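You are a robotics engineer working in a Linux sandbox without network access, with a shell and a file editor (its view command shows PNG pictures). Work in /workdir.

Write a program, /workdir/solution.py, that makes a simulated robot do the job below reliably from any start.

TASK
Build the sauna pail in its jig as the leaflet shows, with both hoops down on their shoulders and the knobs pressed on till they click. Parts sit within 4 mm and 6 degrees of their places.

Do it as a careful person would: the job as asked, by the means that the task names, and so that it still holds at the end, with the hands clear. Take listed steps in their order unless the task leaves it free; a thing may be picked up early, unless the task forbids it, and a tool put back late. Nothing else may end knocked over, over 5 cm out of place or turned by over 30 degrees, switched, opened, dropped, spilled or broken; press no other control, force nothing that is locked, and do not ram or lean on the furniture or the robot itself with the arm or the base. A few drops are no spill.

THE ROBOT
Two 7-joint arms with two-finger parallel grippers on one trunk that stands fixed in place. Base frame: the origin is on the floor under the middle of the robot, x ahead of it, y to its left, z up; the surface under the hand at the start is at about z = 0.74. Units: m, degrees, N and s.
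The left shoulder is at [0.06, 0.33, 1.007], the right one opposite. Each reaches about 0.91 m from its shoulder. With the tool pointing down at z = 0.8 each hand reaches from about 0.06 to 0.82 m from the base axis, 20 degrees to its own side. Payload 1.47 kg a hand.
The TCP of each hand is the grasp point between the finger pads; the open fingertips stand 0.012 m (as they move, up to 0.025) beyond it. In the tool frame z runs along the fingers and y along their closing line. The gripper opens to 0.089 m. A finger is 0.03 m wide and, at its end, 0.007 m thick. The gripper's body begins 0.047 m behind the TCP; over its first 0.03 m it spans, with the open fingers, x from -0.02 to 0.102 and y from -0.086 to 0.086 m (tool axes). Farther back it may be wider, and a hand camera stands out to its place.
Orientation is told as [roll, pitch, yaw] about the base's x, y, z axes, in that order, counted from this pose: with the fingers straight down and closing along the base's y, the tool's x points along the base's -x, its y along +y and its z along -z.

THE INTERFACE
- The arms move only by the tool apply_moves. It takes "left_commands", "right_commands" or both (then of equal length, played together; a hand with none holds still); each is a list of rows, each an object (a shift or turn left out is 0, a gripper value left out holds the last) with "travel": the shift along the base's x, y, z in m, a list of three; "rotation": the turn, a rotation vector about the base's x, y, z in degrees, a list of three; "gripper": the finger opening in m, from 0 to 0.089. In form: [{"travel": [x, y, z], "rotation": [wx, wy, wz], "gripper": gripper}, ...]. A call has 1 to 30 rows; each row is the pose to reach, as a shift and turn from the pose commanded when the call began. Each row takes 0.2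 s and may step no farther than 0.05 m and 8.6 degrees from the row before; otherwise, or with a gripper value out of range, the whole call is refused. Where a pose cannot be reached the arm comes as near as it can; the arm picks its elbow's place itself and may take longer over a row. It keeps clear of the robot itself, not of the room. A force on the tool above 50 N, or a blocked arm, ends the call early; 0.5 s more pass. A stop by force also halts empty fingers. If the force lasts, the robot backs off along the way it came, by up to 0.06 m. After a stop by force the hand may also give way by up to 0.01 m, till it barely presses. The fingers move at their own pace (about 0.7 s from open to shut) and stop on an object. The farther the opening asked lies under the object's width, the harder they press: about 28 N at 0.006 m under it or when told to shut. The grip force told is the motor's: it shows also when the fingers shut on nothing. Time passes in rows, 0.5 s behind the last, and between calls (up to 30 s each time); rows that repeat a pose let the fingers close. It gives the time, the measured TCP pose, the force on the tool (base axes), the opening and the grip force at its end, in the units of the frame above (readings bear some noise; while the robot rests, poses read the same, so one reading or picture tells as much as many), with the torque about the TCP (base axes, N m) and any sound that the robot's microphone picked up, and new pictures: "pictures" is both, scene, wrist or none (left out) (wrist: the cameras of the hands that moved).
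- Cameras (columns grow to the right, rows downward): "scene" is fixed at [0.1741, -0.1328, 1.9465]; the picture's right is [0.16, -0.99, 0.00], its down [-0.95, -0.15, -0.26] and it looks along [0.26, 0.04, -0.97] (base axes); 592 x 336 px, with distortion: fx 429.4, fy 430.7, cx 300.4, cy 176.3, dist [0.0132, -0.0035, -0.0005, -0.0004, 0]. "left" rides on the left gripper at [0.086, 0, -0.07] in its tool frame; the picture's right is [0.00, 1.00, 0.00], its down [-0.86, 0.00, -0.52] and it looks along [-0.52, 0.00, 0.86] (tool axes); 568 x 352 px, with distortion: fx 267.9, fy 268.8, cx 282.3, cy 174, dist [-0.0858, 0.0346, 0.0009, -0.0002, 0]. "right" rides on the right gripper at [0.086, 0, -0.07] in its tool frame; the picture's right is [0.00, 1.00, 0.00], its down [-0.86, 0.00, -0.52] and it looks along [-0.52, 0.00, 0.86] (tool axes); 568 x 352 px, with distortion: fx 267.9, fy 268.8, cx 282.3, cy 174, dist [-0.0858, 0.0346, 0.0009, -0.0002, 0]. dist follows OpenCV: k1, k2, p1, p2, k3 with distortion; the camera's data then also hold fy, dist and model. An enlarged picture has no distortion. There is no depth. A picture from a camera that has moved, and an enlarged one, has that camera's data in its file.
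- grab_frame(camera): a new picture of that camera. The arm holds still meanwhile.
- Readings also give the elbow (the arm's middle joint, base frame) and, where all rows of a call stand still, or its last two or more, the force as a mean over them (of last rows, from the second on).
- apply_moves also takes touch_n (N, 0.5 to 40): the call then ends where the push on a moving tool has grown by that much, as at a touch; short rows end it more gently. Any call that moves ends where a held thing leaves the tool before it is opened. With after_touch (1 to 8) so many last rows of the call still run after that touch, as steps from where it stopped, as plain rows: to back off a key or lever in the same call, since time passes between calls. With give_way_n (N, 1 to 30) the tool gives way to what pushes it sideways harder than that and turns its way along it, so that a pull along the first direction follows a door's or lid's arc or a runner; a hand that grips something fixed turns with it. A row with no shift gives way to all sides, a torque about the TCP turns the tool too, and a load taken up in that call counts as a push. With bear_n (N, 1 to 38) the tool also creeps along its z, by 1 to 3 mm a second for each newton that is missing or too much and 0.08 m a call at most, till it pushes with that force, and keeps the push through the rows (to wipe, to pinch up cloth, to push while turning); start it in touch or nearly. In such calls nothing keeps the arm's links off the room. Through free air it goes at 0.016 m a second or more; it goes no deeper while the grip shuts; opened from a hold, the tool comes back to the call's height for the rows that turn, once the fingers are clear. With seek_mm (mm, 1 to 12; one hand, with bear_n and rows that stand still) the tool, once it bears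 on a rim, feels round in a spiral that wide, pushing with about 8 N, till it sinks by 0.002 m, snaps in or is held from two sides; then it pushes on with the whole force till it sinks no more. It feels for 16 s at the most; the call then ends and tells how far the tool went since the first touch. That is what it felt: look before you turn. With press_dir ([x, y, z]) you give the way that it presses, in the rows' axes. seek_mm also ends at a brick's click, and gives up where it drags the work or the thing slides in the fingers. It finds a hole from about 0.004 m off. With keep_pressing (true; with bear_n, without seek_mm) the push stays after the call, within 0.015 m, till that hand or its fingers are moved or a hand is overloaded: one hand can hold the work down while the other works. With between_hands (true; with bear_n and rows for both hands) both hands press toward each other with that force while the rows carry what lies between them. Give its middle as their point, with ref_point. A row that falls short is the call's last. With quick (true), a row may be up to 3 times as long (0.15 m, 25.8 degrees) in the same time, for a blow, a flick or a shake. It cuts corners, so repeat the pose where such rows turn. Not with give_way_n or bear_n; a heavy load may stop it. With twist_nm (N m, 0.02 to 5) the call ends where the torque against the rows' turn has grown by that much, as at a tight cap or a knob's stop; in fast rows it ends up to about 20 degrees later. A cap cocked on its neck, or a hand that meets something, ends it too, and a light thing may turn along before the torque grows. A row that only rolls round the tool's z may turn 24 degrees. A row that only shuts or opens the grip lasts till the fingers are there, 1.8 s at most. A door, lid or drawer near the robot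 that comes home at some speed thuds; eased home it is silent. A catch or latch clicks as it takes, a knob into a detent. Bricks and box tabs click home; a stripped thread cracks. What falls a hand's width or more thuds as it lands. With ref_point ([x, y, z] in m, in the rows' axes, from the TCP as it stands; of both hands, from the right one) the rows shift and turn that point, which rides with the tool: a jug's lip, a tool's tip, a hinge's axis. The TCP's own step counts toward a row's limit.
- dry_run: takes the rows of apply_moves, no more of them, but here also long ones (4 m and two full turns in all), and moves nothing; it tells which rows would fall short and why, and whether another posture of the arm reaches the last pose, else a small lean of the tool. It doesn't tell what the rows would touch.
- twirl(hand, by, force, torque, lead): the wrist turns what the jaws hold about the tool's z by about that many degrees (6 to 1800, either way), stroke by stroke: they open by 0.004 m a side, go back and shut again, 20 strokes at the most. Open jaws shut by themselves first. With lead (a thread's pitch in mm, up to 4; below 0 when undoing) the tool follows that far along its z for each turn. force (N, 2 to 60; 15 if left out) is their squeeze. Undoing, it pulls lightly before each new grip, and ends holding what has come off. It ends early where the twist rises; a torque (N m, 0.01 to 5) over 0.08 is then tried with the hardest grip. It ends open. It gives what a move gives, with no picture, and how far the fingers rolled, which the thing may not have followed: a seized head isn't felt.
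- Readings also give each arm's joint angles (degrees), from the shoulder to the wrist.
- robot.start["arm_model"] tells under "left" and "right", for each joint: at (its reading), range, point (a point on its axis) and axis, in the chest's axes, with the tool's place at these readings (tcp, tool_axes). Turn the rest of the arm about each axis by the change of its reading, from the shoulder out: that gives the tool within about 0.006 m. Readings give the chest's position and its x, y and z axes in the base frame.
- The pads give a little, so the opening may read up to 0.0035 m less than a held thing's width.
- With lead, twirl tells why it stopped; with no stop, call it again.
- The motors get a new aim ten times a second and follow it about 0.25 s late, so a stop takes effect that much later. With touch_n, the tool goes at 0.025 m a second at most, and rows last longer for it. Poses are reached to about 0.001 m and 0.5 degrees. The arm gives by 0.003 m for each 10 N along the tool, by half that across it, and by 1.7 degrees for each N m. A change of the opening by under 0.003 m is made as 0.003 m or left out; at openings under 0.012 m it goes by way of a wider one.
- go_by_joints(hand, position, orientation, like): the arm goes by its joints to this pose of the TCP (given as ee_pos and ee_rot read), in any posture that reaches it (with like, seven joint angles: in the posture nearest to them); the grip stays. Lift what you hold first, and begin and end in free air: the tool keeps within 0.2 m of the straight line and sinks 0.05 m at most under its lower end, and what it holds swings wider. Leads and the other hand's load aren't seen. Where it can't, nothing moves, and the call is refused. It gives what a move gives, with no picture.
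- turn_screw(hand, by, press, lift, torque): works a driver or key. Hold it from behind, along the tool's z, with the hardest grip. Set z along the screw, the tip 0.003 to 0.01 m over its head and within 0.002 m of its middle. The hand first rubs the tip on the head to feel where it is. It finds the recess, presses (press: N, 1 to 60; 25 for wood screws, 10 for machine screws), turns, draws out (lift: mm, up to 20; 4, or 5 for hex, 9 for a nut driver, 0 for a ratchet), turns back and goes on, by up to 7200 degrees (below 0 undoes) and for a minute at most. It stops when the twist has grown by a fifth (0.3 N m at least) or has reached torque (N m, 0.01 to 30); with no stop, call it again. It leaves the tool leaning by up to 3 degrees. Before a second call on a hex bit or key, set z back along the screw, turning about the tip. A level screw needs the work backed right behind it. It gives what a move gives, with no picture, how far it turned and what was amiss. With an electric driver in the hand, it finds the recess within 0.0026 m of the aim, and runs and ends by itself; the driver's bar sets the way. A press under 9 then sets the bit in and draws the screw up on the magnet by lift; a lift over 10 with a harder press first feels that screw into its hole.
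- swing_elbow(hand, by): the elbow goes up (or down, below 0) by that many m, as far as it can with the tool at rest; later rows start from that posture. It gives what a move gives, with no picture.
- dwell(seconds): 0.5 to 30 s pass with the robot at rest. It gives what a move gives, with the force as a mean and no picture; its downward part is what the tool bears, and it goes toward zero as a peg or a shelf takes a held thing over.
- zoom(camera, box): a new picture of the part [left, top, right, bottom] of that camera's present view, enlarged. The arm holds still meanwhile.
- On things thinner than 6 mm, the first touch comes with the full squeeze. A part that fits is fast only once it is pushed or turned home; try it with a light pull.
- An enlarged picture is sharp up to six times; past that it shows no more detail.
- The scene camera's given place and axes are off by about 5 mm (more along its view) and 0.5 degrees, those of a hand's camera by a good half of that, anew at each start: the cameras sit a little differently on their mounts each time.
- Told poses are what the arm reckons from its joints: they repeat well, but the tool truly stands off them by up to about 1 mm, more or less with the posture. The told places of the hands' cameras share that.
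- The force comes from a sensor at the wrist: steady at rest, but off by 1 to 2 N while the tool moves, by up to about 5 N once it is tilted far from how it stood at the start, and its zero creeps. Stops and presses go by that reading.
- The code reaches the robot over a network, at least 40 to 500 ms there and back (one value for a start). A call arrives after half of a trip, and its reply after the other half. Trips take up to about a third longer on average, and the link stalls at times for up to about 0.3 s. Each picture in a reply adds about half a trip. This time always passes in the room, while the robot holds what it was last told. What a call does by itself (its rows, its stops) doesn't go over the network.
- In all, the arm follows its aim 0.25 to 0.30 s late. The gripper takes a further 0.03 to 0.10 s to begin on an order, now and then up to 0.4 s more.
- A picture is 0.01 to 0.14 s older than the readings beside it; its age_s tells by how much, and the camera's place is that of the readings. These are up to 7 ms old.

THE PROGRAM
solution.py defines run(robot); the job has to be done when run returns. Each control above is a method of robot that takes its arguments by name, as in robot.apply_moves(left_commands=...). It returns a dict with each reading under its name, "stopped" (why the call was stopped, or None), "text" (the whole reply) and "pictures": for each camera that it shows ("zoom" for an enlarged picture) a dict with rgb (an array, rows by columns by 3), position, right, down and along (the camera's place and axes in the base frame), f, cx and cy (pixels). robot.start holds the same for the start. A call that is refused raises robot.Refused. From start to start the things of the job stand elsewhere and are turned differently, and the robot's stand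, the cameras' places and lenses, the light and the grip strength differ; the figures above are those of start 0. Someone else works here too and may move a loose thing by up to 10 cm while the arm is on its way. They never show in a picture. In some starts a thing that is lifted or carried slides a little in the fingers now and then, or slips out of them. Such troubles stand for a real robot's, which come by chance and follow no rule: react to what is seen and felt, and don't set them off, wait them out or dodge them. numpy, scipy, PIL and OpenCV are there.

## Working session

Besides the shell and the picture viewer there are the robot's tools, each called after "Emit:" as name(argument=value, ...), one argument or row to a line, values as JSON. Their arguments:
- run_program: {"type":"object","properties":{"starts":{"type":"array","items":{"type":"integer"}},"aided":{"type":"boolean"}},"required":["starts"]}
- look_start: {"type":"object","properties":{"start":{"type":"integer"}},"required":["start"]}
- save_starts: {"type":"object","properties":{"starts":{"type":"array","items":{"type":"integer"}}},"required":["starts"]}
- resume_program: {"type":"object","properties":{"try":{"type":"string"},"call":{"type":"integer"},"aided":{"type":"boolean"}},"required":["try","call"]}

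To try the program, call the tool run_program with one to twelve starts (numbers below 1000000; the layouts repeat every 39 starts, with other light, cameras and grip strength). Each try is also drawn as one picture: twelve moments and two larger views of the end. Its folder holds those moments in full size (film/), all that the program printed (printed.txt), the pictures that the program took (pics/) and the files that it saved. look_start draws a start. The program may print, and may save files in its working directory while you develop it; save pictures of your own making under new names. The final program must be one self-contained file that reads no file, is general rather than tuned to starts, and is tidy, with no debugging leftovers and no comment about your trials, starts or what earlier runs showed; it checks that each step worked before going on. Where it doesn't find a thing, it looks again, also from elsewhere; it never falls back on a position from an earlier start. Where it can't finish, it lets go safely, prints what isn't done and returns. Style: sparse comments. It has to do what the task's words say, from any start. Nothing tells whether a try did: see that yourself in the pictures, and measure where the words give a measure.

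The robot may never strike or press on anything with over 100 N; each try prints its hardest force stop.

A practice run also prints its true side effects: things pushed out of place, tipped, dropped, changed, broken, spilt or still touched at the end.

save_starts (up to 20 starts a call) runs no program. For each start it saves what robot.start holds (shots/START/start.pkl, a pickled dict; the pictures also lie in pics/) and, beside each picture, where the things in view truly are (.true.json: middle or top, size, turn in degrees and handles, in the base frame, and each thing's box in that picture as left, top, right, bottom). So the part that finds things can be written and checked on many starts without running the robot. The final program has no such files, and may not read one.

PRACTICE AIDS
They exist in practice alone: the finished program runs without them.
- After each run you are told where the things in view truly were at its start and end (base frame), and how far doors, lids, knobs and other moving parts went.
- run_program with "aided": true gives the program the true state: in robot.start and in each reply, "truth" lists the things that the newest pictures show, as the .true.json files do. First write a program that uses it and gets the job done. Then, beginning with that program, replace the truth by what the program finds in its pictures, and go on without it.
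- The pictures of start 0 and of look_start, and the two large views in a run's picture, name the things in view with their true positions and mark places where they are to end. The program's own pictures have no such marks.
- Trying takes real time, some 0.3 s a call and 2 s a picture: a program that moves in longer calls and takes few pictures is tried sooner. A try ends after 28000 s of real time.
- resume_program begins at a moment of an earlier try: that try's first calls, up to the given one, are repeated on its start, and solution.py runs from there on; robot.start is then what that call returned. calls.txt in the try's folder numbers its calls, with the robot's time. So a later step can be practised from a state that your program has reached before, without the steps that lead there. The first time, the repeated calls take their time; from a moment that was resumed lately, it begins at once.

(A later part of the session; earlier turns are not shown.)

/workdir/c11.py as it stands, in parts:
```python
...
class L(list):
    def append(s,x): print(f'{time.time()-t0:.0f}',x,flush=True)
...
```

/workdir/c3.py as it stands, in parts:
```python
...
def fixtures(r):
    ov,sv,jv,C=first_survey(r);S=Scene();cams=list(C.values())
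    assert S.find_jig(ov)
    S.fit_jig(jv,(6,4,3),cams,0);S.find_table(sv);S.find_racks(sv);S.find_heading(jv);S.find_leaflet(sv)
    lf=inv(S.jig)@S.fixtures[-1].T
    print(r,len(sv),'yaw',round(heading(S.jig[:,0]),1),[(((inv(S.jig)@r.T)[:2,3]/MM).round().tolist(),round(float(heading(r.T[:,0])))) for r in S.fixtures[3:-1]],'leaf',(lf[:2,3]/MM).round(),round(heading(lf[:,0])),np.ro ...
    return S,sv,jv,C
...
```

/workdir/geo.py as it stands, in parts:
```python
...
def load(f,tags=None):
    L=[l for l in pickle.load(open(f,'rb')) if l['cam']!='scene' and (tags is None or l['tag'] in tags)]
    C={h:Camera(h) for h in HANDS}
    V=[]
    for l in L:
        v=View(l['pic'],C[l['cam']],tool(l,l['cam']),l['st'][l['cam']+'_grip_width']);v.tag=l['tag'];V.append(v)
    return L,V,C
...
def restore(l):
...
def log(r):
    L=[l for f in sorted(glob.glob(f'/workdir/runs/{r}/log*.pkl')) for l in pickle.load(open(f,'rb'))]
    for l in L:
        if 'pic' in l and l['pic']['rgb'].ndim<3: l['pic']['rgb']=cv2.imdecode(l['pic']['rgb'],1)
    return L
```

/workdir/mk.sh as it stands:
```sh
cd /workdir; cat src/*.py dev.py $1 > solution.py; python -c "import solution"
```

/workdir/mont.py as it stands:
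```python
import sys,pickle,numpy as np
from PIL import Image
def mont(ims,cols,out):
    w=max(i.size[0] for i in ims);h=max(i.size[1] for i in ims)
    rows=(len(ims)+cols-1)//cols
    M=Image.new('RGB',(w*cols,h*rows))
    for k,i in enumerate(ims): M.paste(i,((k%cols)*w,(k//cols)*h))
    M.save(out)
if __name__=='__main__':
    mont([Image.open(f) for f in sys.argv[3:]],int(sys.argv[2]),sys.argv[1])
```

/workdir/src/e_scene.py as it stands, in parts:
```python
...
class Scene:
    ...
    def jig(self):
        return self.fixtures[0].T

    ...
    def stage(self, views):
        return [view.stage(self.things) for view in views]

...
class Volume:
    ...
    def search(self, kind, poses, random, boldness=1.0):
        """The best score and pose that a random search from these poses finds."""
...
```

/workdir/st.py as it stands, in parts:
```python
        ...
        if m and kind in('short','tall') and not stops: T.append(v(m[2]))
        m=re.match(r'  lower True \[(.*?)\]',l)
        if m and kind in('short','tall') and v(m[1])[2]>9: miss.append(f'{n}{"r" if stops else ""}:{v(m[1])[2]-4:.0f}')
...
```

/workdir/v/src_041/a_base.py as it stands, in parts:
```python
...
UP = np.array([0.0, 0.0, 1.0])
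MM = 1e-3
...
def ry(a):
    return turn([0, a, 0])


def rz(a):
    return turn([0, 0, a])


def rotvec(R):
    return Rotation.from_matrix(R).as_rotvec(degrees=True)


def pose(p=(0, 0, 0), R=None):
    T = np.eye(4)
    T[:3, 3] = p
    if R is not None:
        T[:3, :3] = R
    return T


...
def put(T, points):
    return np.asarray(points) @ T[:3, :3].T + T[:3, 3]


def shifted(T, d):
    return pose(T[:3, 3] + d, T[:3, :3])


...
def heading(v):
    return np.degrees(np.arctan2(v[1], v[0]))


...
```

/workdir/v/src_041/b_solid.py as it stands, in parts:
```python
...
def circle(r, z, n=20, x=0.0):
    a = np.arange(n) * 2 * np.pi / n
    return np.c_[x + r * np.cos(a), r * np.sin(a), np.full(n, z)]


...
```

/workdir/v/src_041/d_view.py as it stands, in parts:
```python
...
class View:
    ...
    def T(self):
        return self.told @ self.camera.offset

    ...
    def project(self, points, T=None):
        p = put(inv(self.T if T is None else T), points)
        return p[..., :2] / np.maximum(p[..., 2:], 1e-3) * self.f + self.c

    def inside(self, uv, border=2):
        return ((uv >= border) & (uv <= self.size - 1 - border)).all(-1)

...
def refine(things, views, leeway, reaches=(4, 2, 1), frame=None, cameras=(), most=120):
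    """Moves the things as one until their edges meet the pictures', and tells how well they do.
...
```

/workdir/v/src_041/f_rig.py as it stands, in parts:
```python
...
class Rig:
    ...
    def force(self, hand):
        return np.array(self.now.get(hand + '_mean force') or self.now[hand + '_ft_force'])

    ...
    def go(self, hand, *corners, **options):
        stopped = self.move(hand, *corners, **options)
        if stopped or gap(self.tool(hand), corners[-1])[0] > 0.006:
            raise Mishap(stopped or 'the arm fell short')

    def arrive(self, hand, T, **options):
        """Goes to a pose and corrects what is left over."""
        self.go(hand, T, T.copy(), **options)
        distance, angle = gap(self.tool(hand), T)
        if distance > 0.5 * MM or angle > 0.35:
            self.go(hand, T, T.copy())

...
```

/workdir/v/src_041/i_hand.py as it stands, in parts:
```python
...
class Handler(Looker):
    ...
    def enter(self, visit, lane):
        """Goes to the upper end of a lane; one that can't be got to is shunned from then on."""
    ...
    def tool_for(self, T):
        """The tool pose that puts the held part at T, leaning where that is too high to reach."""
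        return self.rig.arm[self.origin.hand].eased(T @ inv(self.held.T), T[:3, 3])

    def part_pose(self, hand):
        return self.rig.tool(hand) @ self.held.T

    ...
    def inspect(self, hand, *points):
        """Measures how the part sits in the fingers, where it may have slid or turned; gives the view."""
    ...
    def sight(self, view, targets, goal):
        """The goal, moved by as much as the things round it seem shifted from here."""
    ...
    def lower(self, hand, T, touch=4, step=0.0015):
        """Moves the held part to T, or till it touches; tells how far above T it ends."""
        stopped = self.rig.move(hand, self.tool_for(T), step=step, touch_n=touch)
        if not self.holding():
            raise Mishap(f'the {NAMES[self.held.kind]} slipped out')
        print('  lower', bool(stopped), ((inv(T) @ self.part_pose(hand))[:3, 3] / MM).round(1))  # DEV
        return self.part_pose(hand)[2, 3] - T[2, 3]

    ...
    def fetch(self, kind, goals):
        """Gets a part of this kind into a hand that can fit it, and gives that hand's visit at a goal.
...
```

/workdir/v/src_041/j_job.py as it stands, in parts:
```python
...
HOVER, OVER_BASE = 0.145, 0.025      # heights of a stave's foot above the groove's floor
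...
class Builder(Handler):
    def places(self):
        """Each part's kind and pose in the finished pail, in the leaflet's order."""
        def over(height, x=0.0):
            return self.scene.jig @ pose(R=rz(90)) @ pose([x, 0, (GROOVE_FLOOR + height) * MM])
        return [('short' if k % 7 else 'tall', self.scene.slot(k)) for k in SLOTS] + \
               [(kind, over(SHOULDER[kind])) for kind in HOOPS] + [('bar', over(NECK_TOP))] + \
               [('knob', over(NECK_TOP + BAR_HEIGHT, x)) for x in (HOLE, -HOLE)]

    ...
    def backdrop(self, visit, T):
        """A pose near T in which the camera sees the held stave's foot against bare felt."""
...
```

View /workdir/v/a.png

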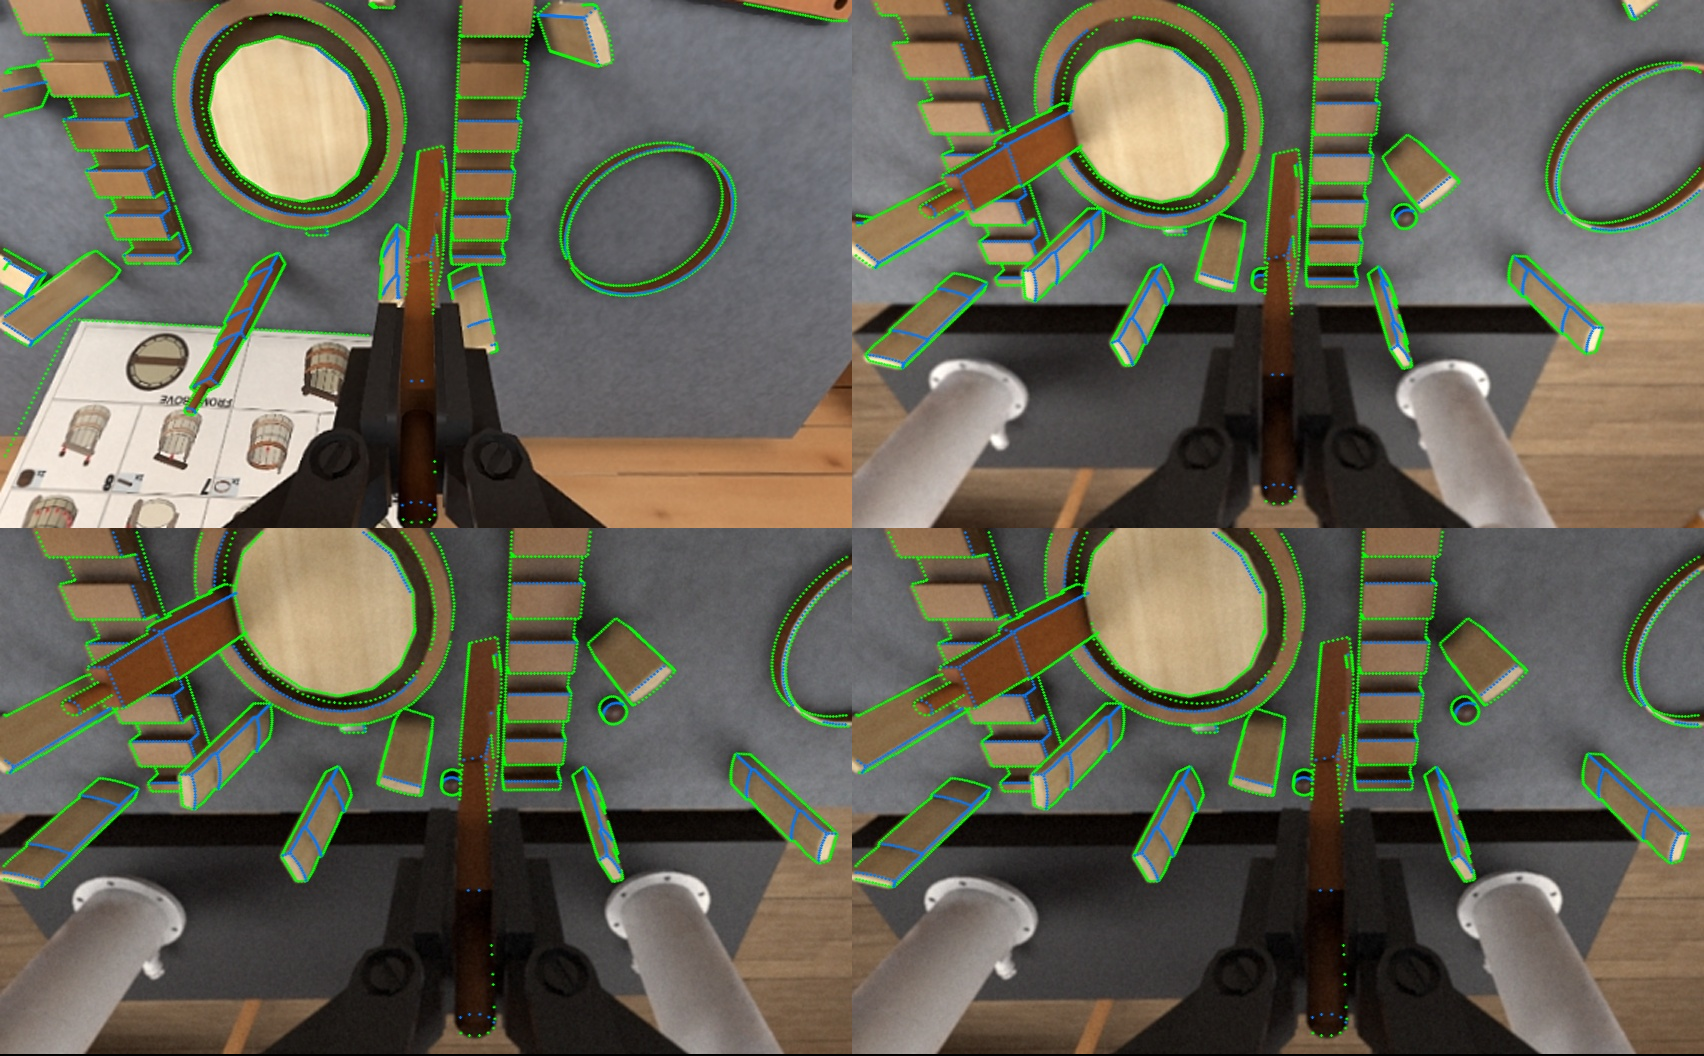

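```bash
cd /workdir && export OMP_NUM_THREADS=1; grep "lower True\|target" runs/043_start342/dev.txt | sed 's/lower True//; s/  */ /g' | tr '\n' ' ' | sed 's/target/\ntarget/g' | cut -c1-170; python - <<'E'
from geo import *
np.set_printoptions(suppress=True,precision=2,linewidth=150)
L=[l for l in log('043_start342') if 'pic' in l]
st=next(l['state'] for l in L if l['n']>140)
ims=[]
for l in L:
    if l['n']>290: break
    l['state']=l['state'] or st
    S,v,h=restore(l)
    if not v.inside(v.project(S.jig[:3,3]+circle(70,30)*MM)).all() or np.linalg.norm(v.T[:3,3]-S.jig[:3,3])>0.45: continue
    out=[]
    for i in (0,1):
        t=S.fixtures[i];T0=t.T;v.stage(S.things);q=refine([t],[v],(3,3,0,0,0,5*(i==0)),(3,2,1),T0,most=300);out.append((round(q,2),((t.T-T0)[:2,3]/MM).round(1),round(heading(t.T[:,0]),1)))
    print(l['n'],l['cam'],'dist' in l['pic'],*out[0],'rim',*out[1][:2],'diff',out[0][1]-out[1][1])
    if 'dist' not in l['pic']: ims.append(Image.fromarray(v.rgb))
mont(ims[:12:2],3,'v/a.png')
print({h:(c['offset'][:3,3]/MM,rotvec(c['offset'][:3,:3])) for h,c in st['cams'].items()})
E
```

```text
 [ 7.1 -0.1 0.2]  
target 0.62 [-1. 0. -0.]  [ 0.5 -0.1 2.9]  
target 0.57 [-1.8 -0.1 0. ]  [ 0.2 -0.1 15.8]  [ 2.1 1.5 17.5]  [ 0.3 -0. 15.2]  [ 0.5 0.5 17.3]  [ 0.3 -0.1 16.9]  [ 1.7 0.5 18.3]  
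target 0.37 [-1.6 -0.3 0. ]  [ 0.8 1. 15.9]  [ 0.5 0.4 17.7]  [ 0.5 0.5 15.2]  [ 0.6 1.5 17.4]  [ 0.4 -0.2 16.8]  [ 0.8 1.2 18.8]  
target 0.4 [-1.6 -0.4 -0. ]  [ 0.5 0.3 13.7]  [ 1.7 0.8 15.3]  [-0.4 1.1 13.4]  [ 0.4 0.7 15.1]  [ 0.1 0.3 14.8]  [ 0.9 1.5 16.7]  
target 0.39 [-1.9 -0.4 0. ]  [ 1.6 0.4 16.9]  [ 2. 1.3 19. ]  [ 0.4 0.7 16.5]  [ 0.6 1.1 18.1]  [ 0.1 -0.4 17.6]  [ 0.3 1.1 19.9]  
target 0.39 [-1.7 -0.3 -0. ]  [ 1. 0.4 16.9]  [ 1.5 1.1 18.7]  [-0.1 0.2 16. ]  [ 1.3 2.3 17.6]  [ 0.6 -0.5 17.3]  [ 0.9 1.5 19.3]  
target 0.38 [-1.3 -0.3 -0. ]  [ 0.9 -0.4 17. ]  [ 1.8 1.2 18.8]  [-0.2 1.4 16.8]  [ 0.2 1.5 18.3]  [ 0.5 -0.2 17.6]  [ 1.4 1.4 19.4]  [-0.3 -0.2 3.4]  
target 0.36 [-1.5 0.1 -0. ]  [ 1.3 0.7 18. ]  [-0.2 0.1 17.5]  [ 0.7 0.9 18.9]  [ 0.2 0. 18.1]  
target 0.35 [-1.5 0.1 -0. ]  [ 0.7 0.9 17.2]  [ 1.5 1.5 19. ]  [ 0.6 0.6 20.6]  [ 0.9 0.5 17.8]  [ 1.6 1. 19.7]  
target 0.36 [-1.3 -0.1 -0. ]  [ 1.9 0.8 17.1]  [ 1.8 0.8 18.8]  [-0.2 -0. 16.8]  [ 0.1 0.6 18.5]  [-0. 0. 17.6]  [ 0.6 2. 19.4]  
target 0.35 [-1.6 0. -0. ]  [ 0.6 0.2 18. ]  [-0. 0.1 21.3]  [ 1.1 0.4 17.8]  [ 0.9 0.5 19.8]  
target 0.35 [-1.6 0. -0. ]  [ 1.1 0.1 16.6]  [ 1.8 0.4 18.4]  [ 0.2 0.9 16.2]  [ 0.7 0.5 17.8]  [ 0.2 0.1 17. ]  [ 1.1 1.4 19.1]  
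target 0.37 [-1.7 0. -0. ]  [ 1.2 0.7 16.8]  [ 1.1 1. 18.7]  [ 1.2 0.9 19.9]  [ 0.2 -0.1 17.6]  [-0. 0.6 19.4]  [ 0.1 -0.1 3.2]  
target 0.36 [-1.7 0. -0. ]  [ 1.2 -0.4 17.7]  [ 1.2 1.1 19.6]  [-0. -0.6 17.5]  [ 0.5 1.7 18.9]  [ 0.4 -0.8 17.9]  [ 0.9 1.2 19.9]  
target 0.36 [-1.4 0.2 -0. ]  [ 1.2 0.5 17.3]  [ 0.5 1. 19.2]  [-0.3 -0.1 16.9]  [ 0.3 1.7 18. ]  [ 0.6 -1.2 17.5]  [ 1. 3. 18.9]  
target 0.35 [-1.5 0.1 -0. ]  [ 0.8 -0.2 17.6]  [ 1.4 1.4 19.4]  [-0.2 0.7 17.2]  [ 0.4 1.4 18.8]  [ 1.8 -0.5 17.1]  [ 1.1 1.9 18.9]  [ 0.4 -0.8 3.5]  
target 0.37 [-1.2 0.1 -0. ]  [ 1.2 -0.4 15.2]  [ 1. 1.9 16.9]  [-0.4 0.3 15. ]  [ 0.1 2.3 16.4]  [ 1. 0.5 15.4]  [ 1.5 0.5 17.2]  
target 0.38 [-1.3 -0.1 -0. ]  [ 1.5 0.4 15.3]  [ 1.3 2.2 17. ]  [-0.1 -0.6 14.7]  [ 0.3 1.5 16.3]  [ 1.1 -0.6 15.2]  [ 2.2 2.2 16.8]  
target 0.41 [-1. 0.1 -0. ]  [ 1. 0.2 14.4]  [ 2.5 2.5 16.2]  [ 0.6 -1.1 17.5]  [-0.2 0.6 15.8]  [-0.1 -0.4 14.9]  [ 1.9 0.8 16.5] 
34 left True 0.66 [1.  0.3] 0.4 rim 0.52 [0.5 0. ] diff [0.5 0.3]
37 left False 0.75 [-0.3  0.4] 0.1 rim 0.59 [-0.2  0.5] diff [-0.1 -0.1]
40 left False 0.71 [-0.4  0.6] 0.1 rim 0.55 [-0.2  0.6] diff [-0.2  0. ]
43 left False 0.74 [-0.4  0.4] 0.3 rim 0.5 [-0.1  0.3] diff [-0.3  0.1]
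46 left False 0.72 [-0.2  0.5] 0.0 rim 0.51 [-0.2  0.6] diff [ 0.  -0.1]
73 right True 0.63 [-0.4 -0. ] 0.5 rim 0.62 [-0.5  0.4] diff [ 0.1 -0.4]
76 right False 0.58 [0.9 0. ] -0.1 rim 0.58 [ 0.6 -0.2] diff [0.3 0.2]
79 right False 0.61 [0.4 0.3] -0.0 rim 0.57 [ 0.5 -0.2] diff [-0.1  0.5]
82 right False 0.72 [ 0.2 -0.6] -0.0 rim 0.65 [ 0.2 -0.5] diff [ 0.  -0.1]
85 right False 0.73 [ 0.5 -0.1] 0.3 rim 0.73 [ 0.4 -0.1] diff [0.1 0. ]
135 right True 0.66 [ 0.1 -1.1] -0.2 rim 0.58 [-0.1 -0.9] diff [ 0.2 -0.2]
146 right True 0.69 [ 0.6 -0.9] -0.2 rim 0.66 [ 0.4 -0.9] diff [0.2 0. ]
151 left True 0.46 [-1.4  0.7] -0.5 rim 0.47 [0.1 0.1] diff [-1.5  0.6]
154 left True 0.43 [-0.9 -0.4] -0.1 rim 0.43 [-0.1 -0.2] diff [-0.8 -0.2]
166 left True 0.7 [-0.2  1.9] -0.2 rim 0.49 [0.1 1.6] diff [-0.3  0.3]
231 left False 0.1 [-0.8 -1. ] -1.6 rim 0.45 [-0.7 -0.2] diff [-0.1 -0.8]
{'left': (array([ 0.36,  0.05, -0.66]), array([-0.18,  0.01, -0.09])), 'right': (array([0.52, 1.96, 4.29]), array([ 0.03,  0.01, -0.32]))}
```

View /workdir/v/a.png

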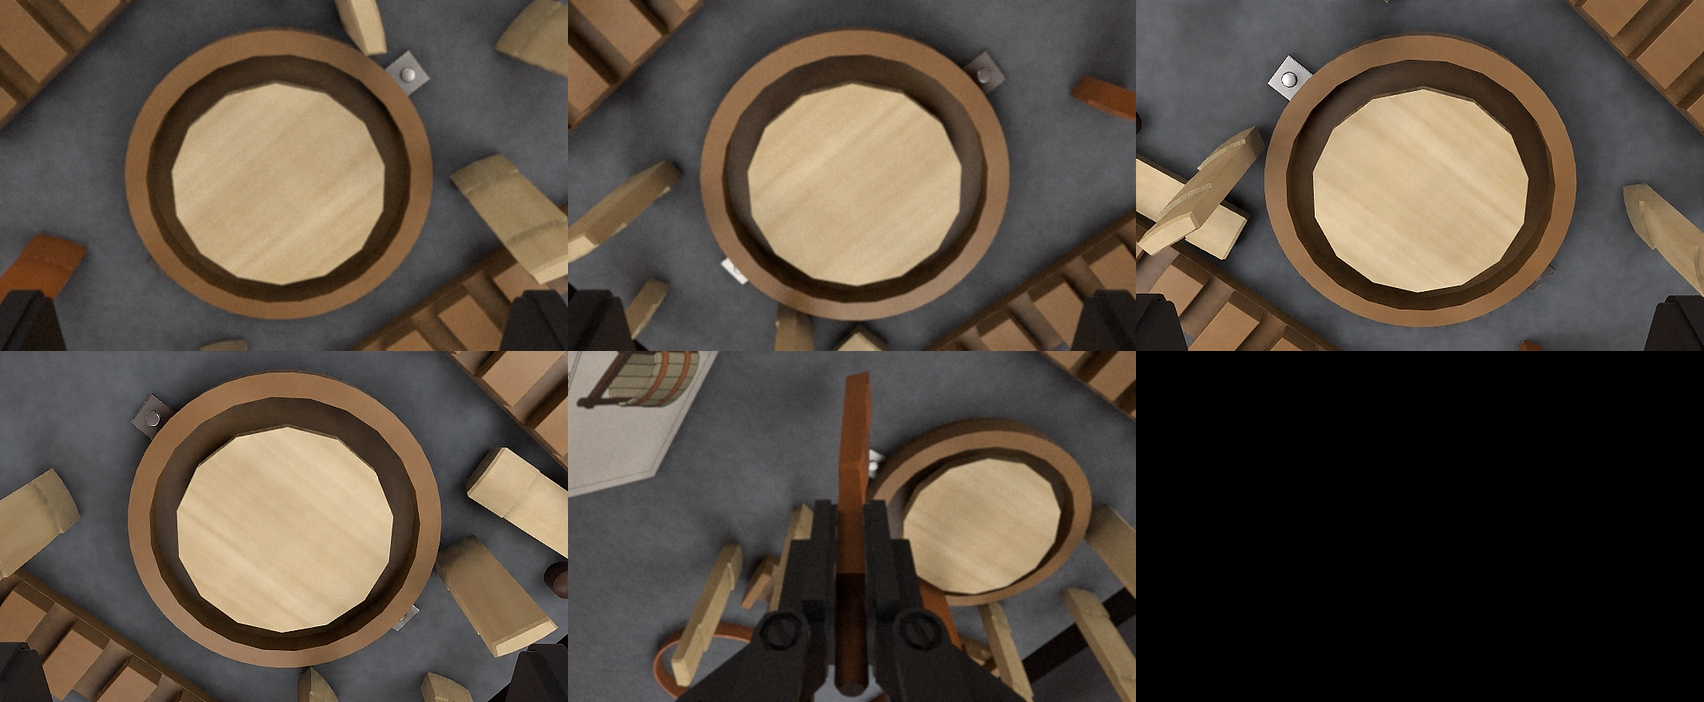

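```bash
cd /workdir && python - <<'E'
import glob,re,pickle
for f in sorted(glob.glob('runs/0[2-4]*/dev.txt')):
    if '342' in f: continue
    s=open(f).read()
    for blk in re.split(r'\n(?=@)',s):
        m=re.search(r'(tall|short) stops 0 (\w+)',blk)
        if m:
            z=[float(x.split()[-1]) for x in re.findall(r'lower True \[(.*?)\]',blk)]
            if z and z[0]>6: print(f[5:17],m.group(1),m.group(2),z[:7])
D=pickle.load(open('runs/043_start342/marks.pkl','rb'));print([i+1 for i,t in enumerate(D['texts']) if t[0]==147])
E
cat > x7.py <<'E'

RESUME=('043_start342',147)
def MAIN(b):
    S,rig=b.scene,b.rig
    kind,place=b.places()[1]
    visit=b.fetch(kind,[place]);hand=visit.hand
    b.enter(visit,visit.loaded)
    outside=b.backdrop(visit,place@pose(HOVER*UP));rig.go(hand,b.tool_for(shifted(outside,0.09*UP)))
    def tr():
        r=rig.robot.grab_frame(camera=hand);return [(t['centre'],t['tilt'],t['yaw']) for t in r['truth'] if 'tall' in t['name'] and t['centre'][1]<0]
    for x,y,yaw,lean in ((0,0,0,0),(1,2,0,0),(1,-2,0,0),(1,4,0,0),(1,-4,0,0),(1,0,1.5,0),(1,0,-1.5,0),(1,0,3,0),(1,0,-3,0),(1,0,0,1.5),(1,0,0,-1.5),(0,0,0,0)):
        rig.go(hand,b.tool_for(outside),step=0.015)
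        goal=b.sight(b.inspect(hand,put(place,circle(45,20)*MM)),S.fixtures[:2],place)
        g=goal@pose([x*MM,y*MM,0],rz(yaw)@ry(lean))
        rig.arrive(hand,b.tool_for(shifted(g,HOVER*UP)),step=0.015)
        rig.arrive(hand,b.tool_for(shifted(g,0.027*UP)),step=0.01)
        a=b.lower(hand,shifted(g,-0.004*UP))-0.004
        print('TRY',x,y,yaw,lean,'above',round(a/MM,1),rig.force(hand),rig.now[hand+'_wrist_torque'],put(b.part_pose(hand),b.held.solid.middle).round(4),tr())
        rig.go(hand,b.tool_for(shifted(g,0.03*UP)),step=0.004);rig.go(hand,b.tool_for(shifted(g,HOVER*UP)),step=0.015)
E
sh mk.sh x7.py
```

```text
022_start58/ tall left [20.7, 2.9]
022_start59/ short right [6.4]
022_start60/ short right [22.1, 5.2]
022_start92/ short left [23.3, 23.6, 22.8, 1.6]
023_start122 short right [6.7, 8.6]
023_start130 short right [6.7]
023_start135 short left [68.1, 2.7]
024_start156 short left [27.5, 3.7]
024_start173 short left [93.4, 31.2, 30.5, 31.1, 3.1]
024_start173 short right [6.3]
024_start182 short right [23.0, 22.6, 22.8, 4.7]
024_start182 short left [20.1, 21.2, 20.4, 19.9, 21.0, 19.3, 21.4]
028_start221 short left [25.2]
029_start221 short left [11.8, 11.2, 11.1, 6.1]
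030_start270 short left [7.6, 9.7]
037_start283 short left [21.8, 22.6, 4.4]
037_start283 short right [20.1, 20.9, 2.8]
037_start284 short right [21.5, 22.0, 4.1]
037_start298 short right [21.8, 21.9, 4.0]
038_start277 short right [9.0, 10.8]
038_start277 short right [6.8, 8.5]
041_start315 short left [21.9, 5.1]
043_start341 tall right [15.7, 17.7, 21.1, 2.9]
[147]
```

Emit:
resume_program(
  try="043_start342",
  call=147,
  aided=true,
)

```text
start 342: the program ran to its end; ended at 581 s after 142 calls; force stops 0; side effects: stave is still touched; picture: runs/044_start342/film.png
truly, at the start (base frame, m): tall brown stave middle [0.48, -0.246, 0.839], turned -39.0 degrees; short pale stave middle [0.559, 0.106, 0.802], turned -118.0 degrees; short pale stave middle [0.589, -0.23, 0.802], turned -56.0 degrees; short pale stave middle [0.247, -0.215, 0.802], turned -58.0 degrees; short pale stave middle [0.249, 0.046, 0.802], turned -77.0 degrees; short pale stave middle [0.265, -0.376, 0.802], turned 100.0 degrees; short pale stave middle [0.403, -0.214, 0.802], turned -133.0 degrees; tall brown stave middle [0.592, -0.039, 0.839], turned -149.0 degrees; short pale stave middle [0.323, -0.04, 0.802], turned 161.0 degrees; short pale stave middle [0.603, 0.188, 0.802], turned -153.0 degrees; short pale stave middle [0.295, -0.101, 0.749], turned 8.0 degrees; short pale stave middle [0.355, 0.246, 0.802], turned 119.0 degrees; short pale stave middle [0.323, 0.109, 0.802], turned -105.0 degrees; short pale stave middle [0.242, 0.278, 0.802], turned -21.0 degrees; wide copper hoop middle [0.536, 0.373, 0.748], turned 24.0 degrees; narrow copper hoop middle [0.401, -0.448, 0.748], turned 86.0 degrees
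truly, at the end (base frame, m): tall brown stave middle [0.429, 0.096, 0.85], turned 91.0 degrees; short pale stave middle [0.559, 0.106, 0.802], turned -118.0 degrees; short pale stave middle [0.589, -0.23, 0.802], turned -56.0 degrees; short pale stave middle [0.247, -0.215, 0.802], turned -58.0 degrees; short pale stave middle [0.249, 0.046, 0.802], turned -77.0 degrees; short pale stave middle [0.265, -0.376, 0.802], turned 100.0 degrees; short pale stave middle [0.403, -0.214, 0.802], turned -133.0 degrees; tall brown stave middle [0.43, -0.053, 0.997], turned -88.0 degrees; short pale stave middle [0.323, -0.04, 0.802], turned 161.0 degrees; short pale stave middle [0.603, 0.188, 0.802], turned -153.0 degrees; short pale stave middle [0.57, -0.359, 0.749], turned 45.0 degrees; short pale stave middle [0.355, 0.246, 0.802], turned 119.0 degrees; short pale stave middle [0.323, 0.109, 0.802], turned -105.0 degrees; short pale stave middle [0.242, 0.278, 0.802], turned -21.0 degrees; wide copper hoop middle [0.536, 0.373, 0.748], turned 24.0 degrees; narrow copper hoop middle [0.401, -0.448, 0.748], turned 86.0 degrees
[]
TRY 0 0 0 0 above 9.8 [-0.2  0.2  0.4] [-0.17, -0.06, -0.01] [ 0.4296 -0.0526  0.8594] [([0.432, -0.054, 0.862], 1, -89.0)]
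clock 580.8 cpu 5 MB 190
```

```bash
cd /workdir && grep -v "lower" runs/044_start342/dev.txt | cut -c1-200; grep -B4 -A5 "15.7\]" runs/043_start341/dev.txt
```

```text
@147  tall stops 0 left [ 0.592 -0.038  0.839] tilt 0 tool 0 0 w 9 0.0 0.0 0.0 to [ 0.43  -0.047  0.75 ]
  pick 0.51 2.93 [0.0012 0.2767]
  grip 0.0096 [-0.1  -0.07 -0.14] [0.0006 0.2004]
  held 0.59 0 [-1.3 -0.4  1.1] [ 0.4 -0.1 -0.1]
  target 0.57 [-2.1 -0.1  0. ]
TRY 0 0 0 0 above 11.8 [-0.3 -0.1  0.9] [-0.08, -0.06, -0.01] [ 0.4297 -0.0522  0.8613] [([0.43, -0.053, 0.862], 0, -90.0)]
  held 0.64 0 [-0.6 -0.1  0.4] [-0.   0.2  0.2]
  target 0.37 [-1.2  0.2  0. ]
TRY 1 2 0 0 above 10.8 [-0.4 -0.8  0.5] [-0.14, -0.05, -0.01] [ 0.432  -0.0538  0.8603] [([0.433, -0.055, 0.862], 0, -90.0)]
  held 0.59 0 [-0.9 -0.1 -1.2] [0.  0.2 0. ]
  target 0.41 [-1.6 -0.2  0. ]
TRY 1 -2 0 0 above 9.8 [-0.2  0.   0.7] [-0.09, -0.03, -0.02] [ 0.4278 -0.0546  0.8593] [([0.429, -0.055, 0.862], 0, -90.0)]
  held 0.58 0 [-0.  -0.  -0.4] [0.  0.  0.1]
  target 0.39 [-1.5 -0.4 -0. ]
TRY 1 4 0 0 above -2.0 [-0.5  0.9  2.5] [0.01, 0.03, -0.02] [ 0.4339 -0.0541  0.8475] [([0.436, -0.055, 0.85], 1, -90.0)]
  held 0.62 0 [-0.1 -0.  -0.1] [0.  0.  0.2]
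  target 0.53 [-2.1 -0.3  0. ]
TRY 1 -4 0 0 above -1.9 [-0.8  0.3  3.1] [-0.07, 0.03, -0.02] [ 0.4252 -0.053   0.8476] [([0.427, -0.054, 0.85], 1, -89.0)]
  held 0.58 0 [-0.2 -0.   0.3] [0.  0.1 0.5]
  target 0.54 [-2.5 -0.1  0. ]
TRY 1 0 1.5 0 above -2.3 [-0.6 -0.6  2. ] [-0.18, -0.07, -0.02] [ 0.4296 -0.0522  0.8472] [([0.432, -0.054, 0.85], 0, -87.0)]
  held 0.54 0 [-0.  -0.   0.1] [ 0.  -0.1  0.2]
  target 0.52 [-1.9 -0.2  0. ]
TRY 1 0 -1.5 0 above -2.6 [-0.5 -0.1  1.8] [-0.14, 0.01, -0.01] [ 0.43   -0.0532  0.8469] [([0.432, -0.054, 0.85], 0, -90.0)]
  held 0.61 0 [ 0.2 -0.  -0.8] [-0.1  0.1 -0.2]
  target 0.54 [-2.1 -0.1  0. ]
TRY 1 0 3 0 above -1.7 [-0.8 -0.5  2.6] [-0.24, 0.22, -0.03] [ 0.43   -0.053   0.8478] [([0.432, -0.054, 0.85], 1, -86.0)]
  held 0.57 0 [ 0. -0.  0.] [ 0.  -0.1  0.1]
  target 0.53 [-2.1 -0.3  0. ]
TRY 1 0 -3 0 above -1.8 [-0.4 -0.8  2.5] [-0.24, 0.0, 0.01] [ 0.4289 -0.0532  0.8477] [([0.431, -0.055, 0.85], 0, -92.0)]
  held 0.58 0 [-0.1  0.   0.1] [ 0.  -0.   0.2]
  target 0.54 [-2.  -0.5  0. ]
TRY 1 0 0 1.5 above -1.7 [-0.2  0.3  0.1] [-0.08, -0.06, -0.01] [ 0.4297 -0.0564  0.8477] [([0.432, -0.058, 0.85], 1, -89.0)]
  held 0.58 0 [ 0.2 -0.  -0.1] [ 0.  -0.1 -0. ]
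  target 0.54 [-2.1 -0.3  0. ]
TRY 1 0 0 -1.5 above -1.9 [-0.4  0.1  2.6] [-0.02, 0.02, -0.01] [ 0.4292 -0.0506  0.8477] [([0.431, -0.052, 0.85], 2, -89.0)]
  held 0.55 0 [-0.2 -0.   0.3] [-0.   0.   0.1]
  target 0.55 [-2.2 -0.5  0. ]
TRY 0 0 0 0 above 9.8 [-0.2  0.2  0.4] [-0.17, -0.06, -0.01] [ 0.4296 -0.0526  0.8594] [([0.432, -0.054, 0.862], 1, -89.0)]
  grip 0.0091 [-0.22  0.03 -0.49] [0.0008 0.3288]
  held 0.72 0 [-0.9 -0.3 -0.3] [ 0.5 -0.2  0.3]
  target 0.68 [-0.7  0.9 -0. ]
  lower False [ 0.9 -0.2  0. ]
  lower True [-0.1  0.3 15.7]
  lower True [ 0.3  1.1 17.7]
  lower True [ 0.2  0.  21.1]
  lower True [1.3 0.3 2.9]
  placed 0.65 [-0.1  0.6 -0.2] [-0.2  0.2  0.2]
@153  short stops 0 right [ 0.347 -0.339  0.802] tilt 0 tool 20 20 w 12 0.1 1.8 1.3 to [0.56  0.032 0.75 ]
```

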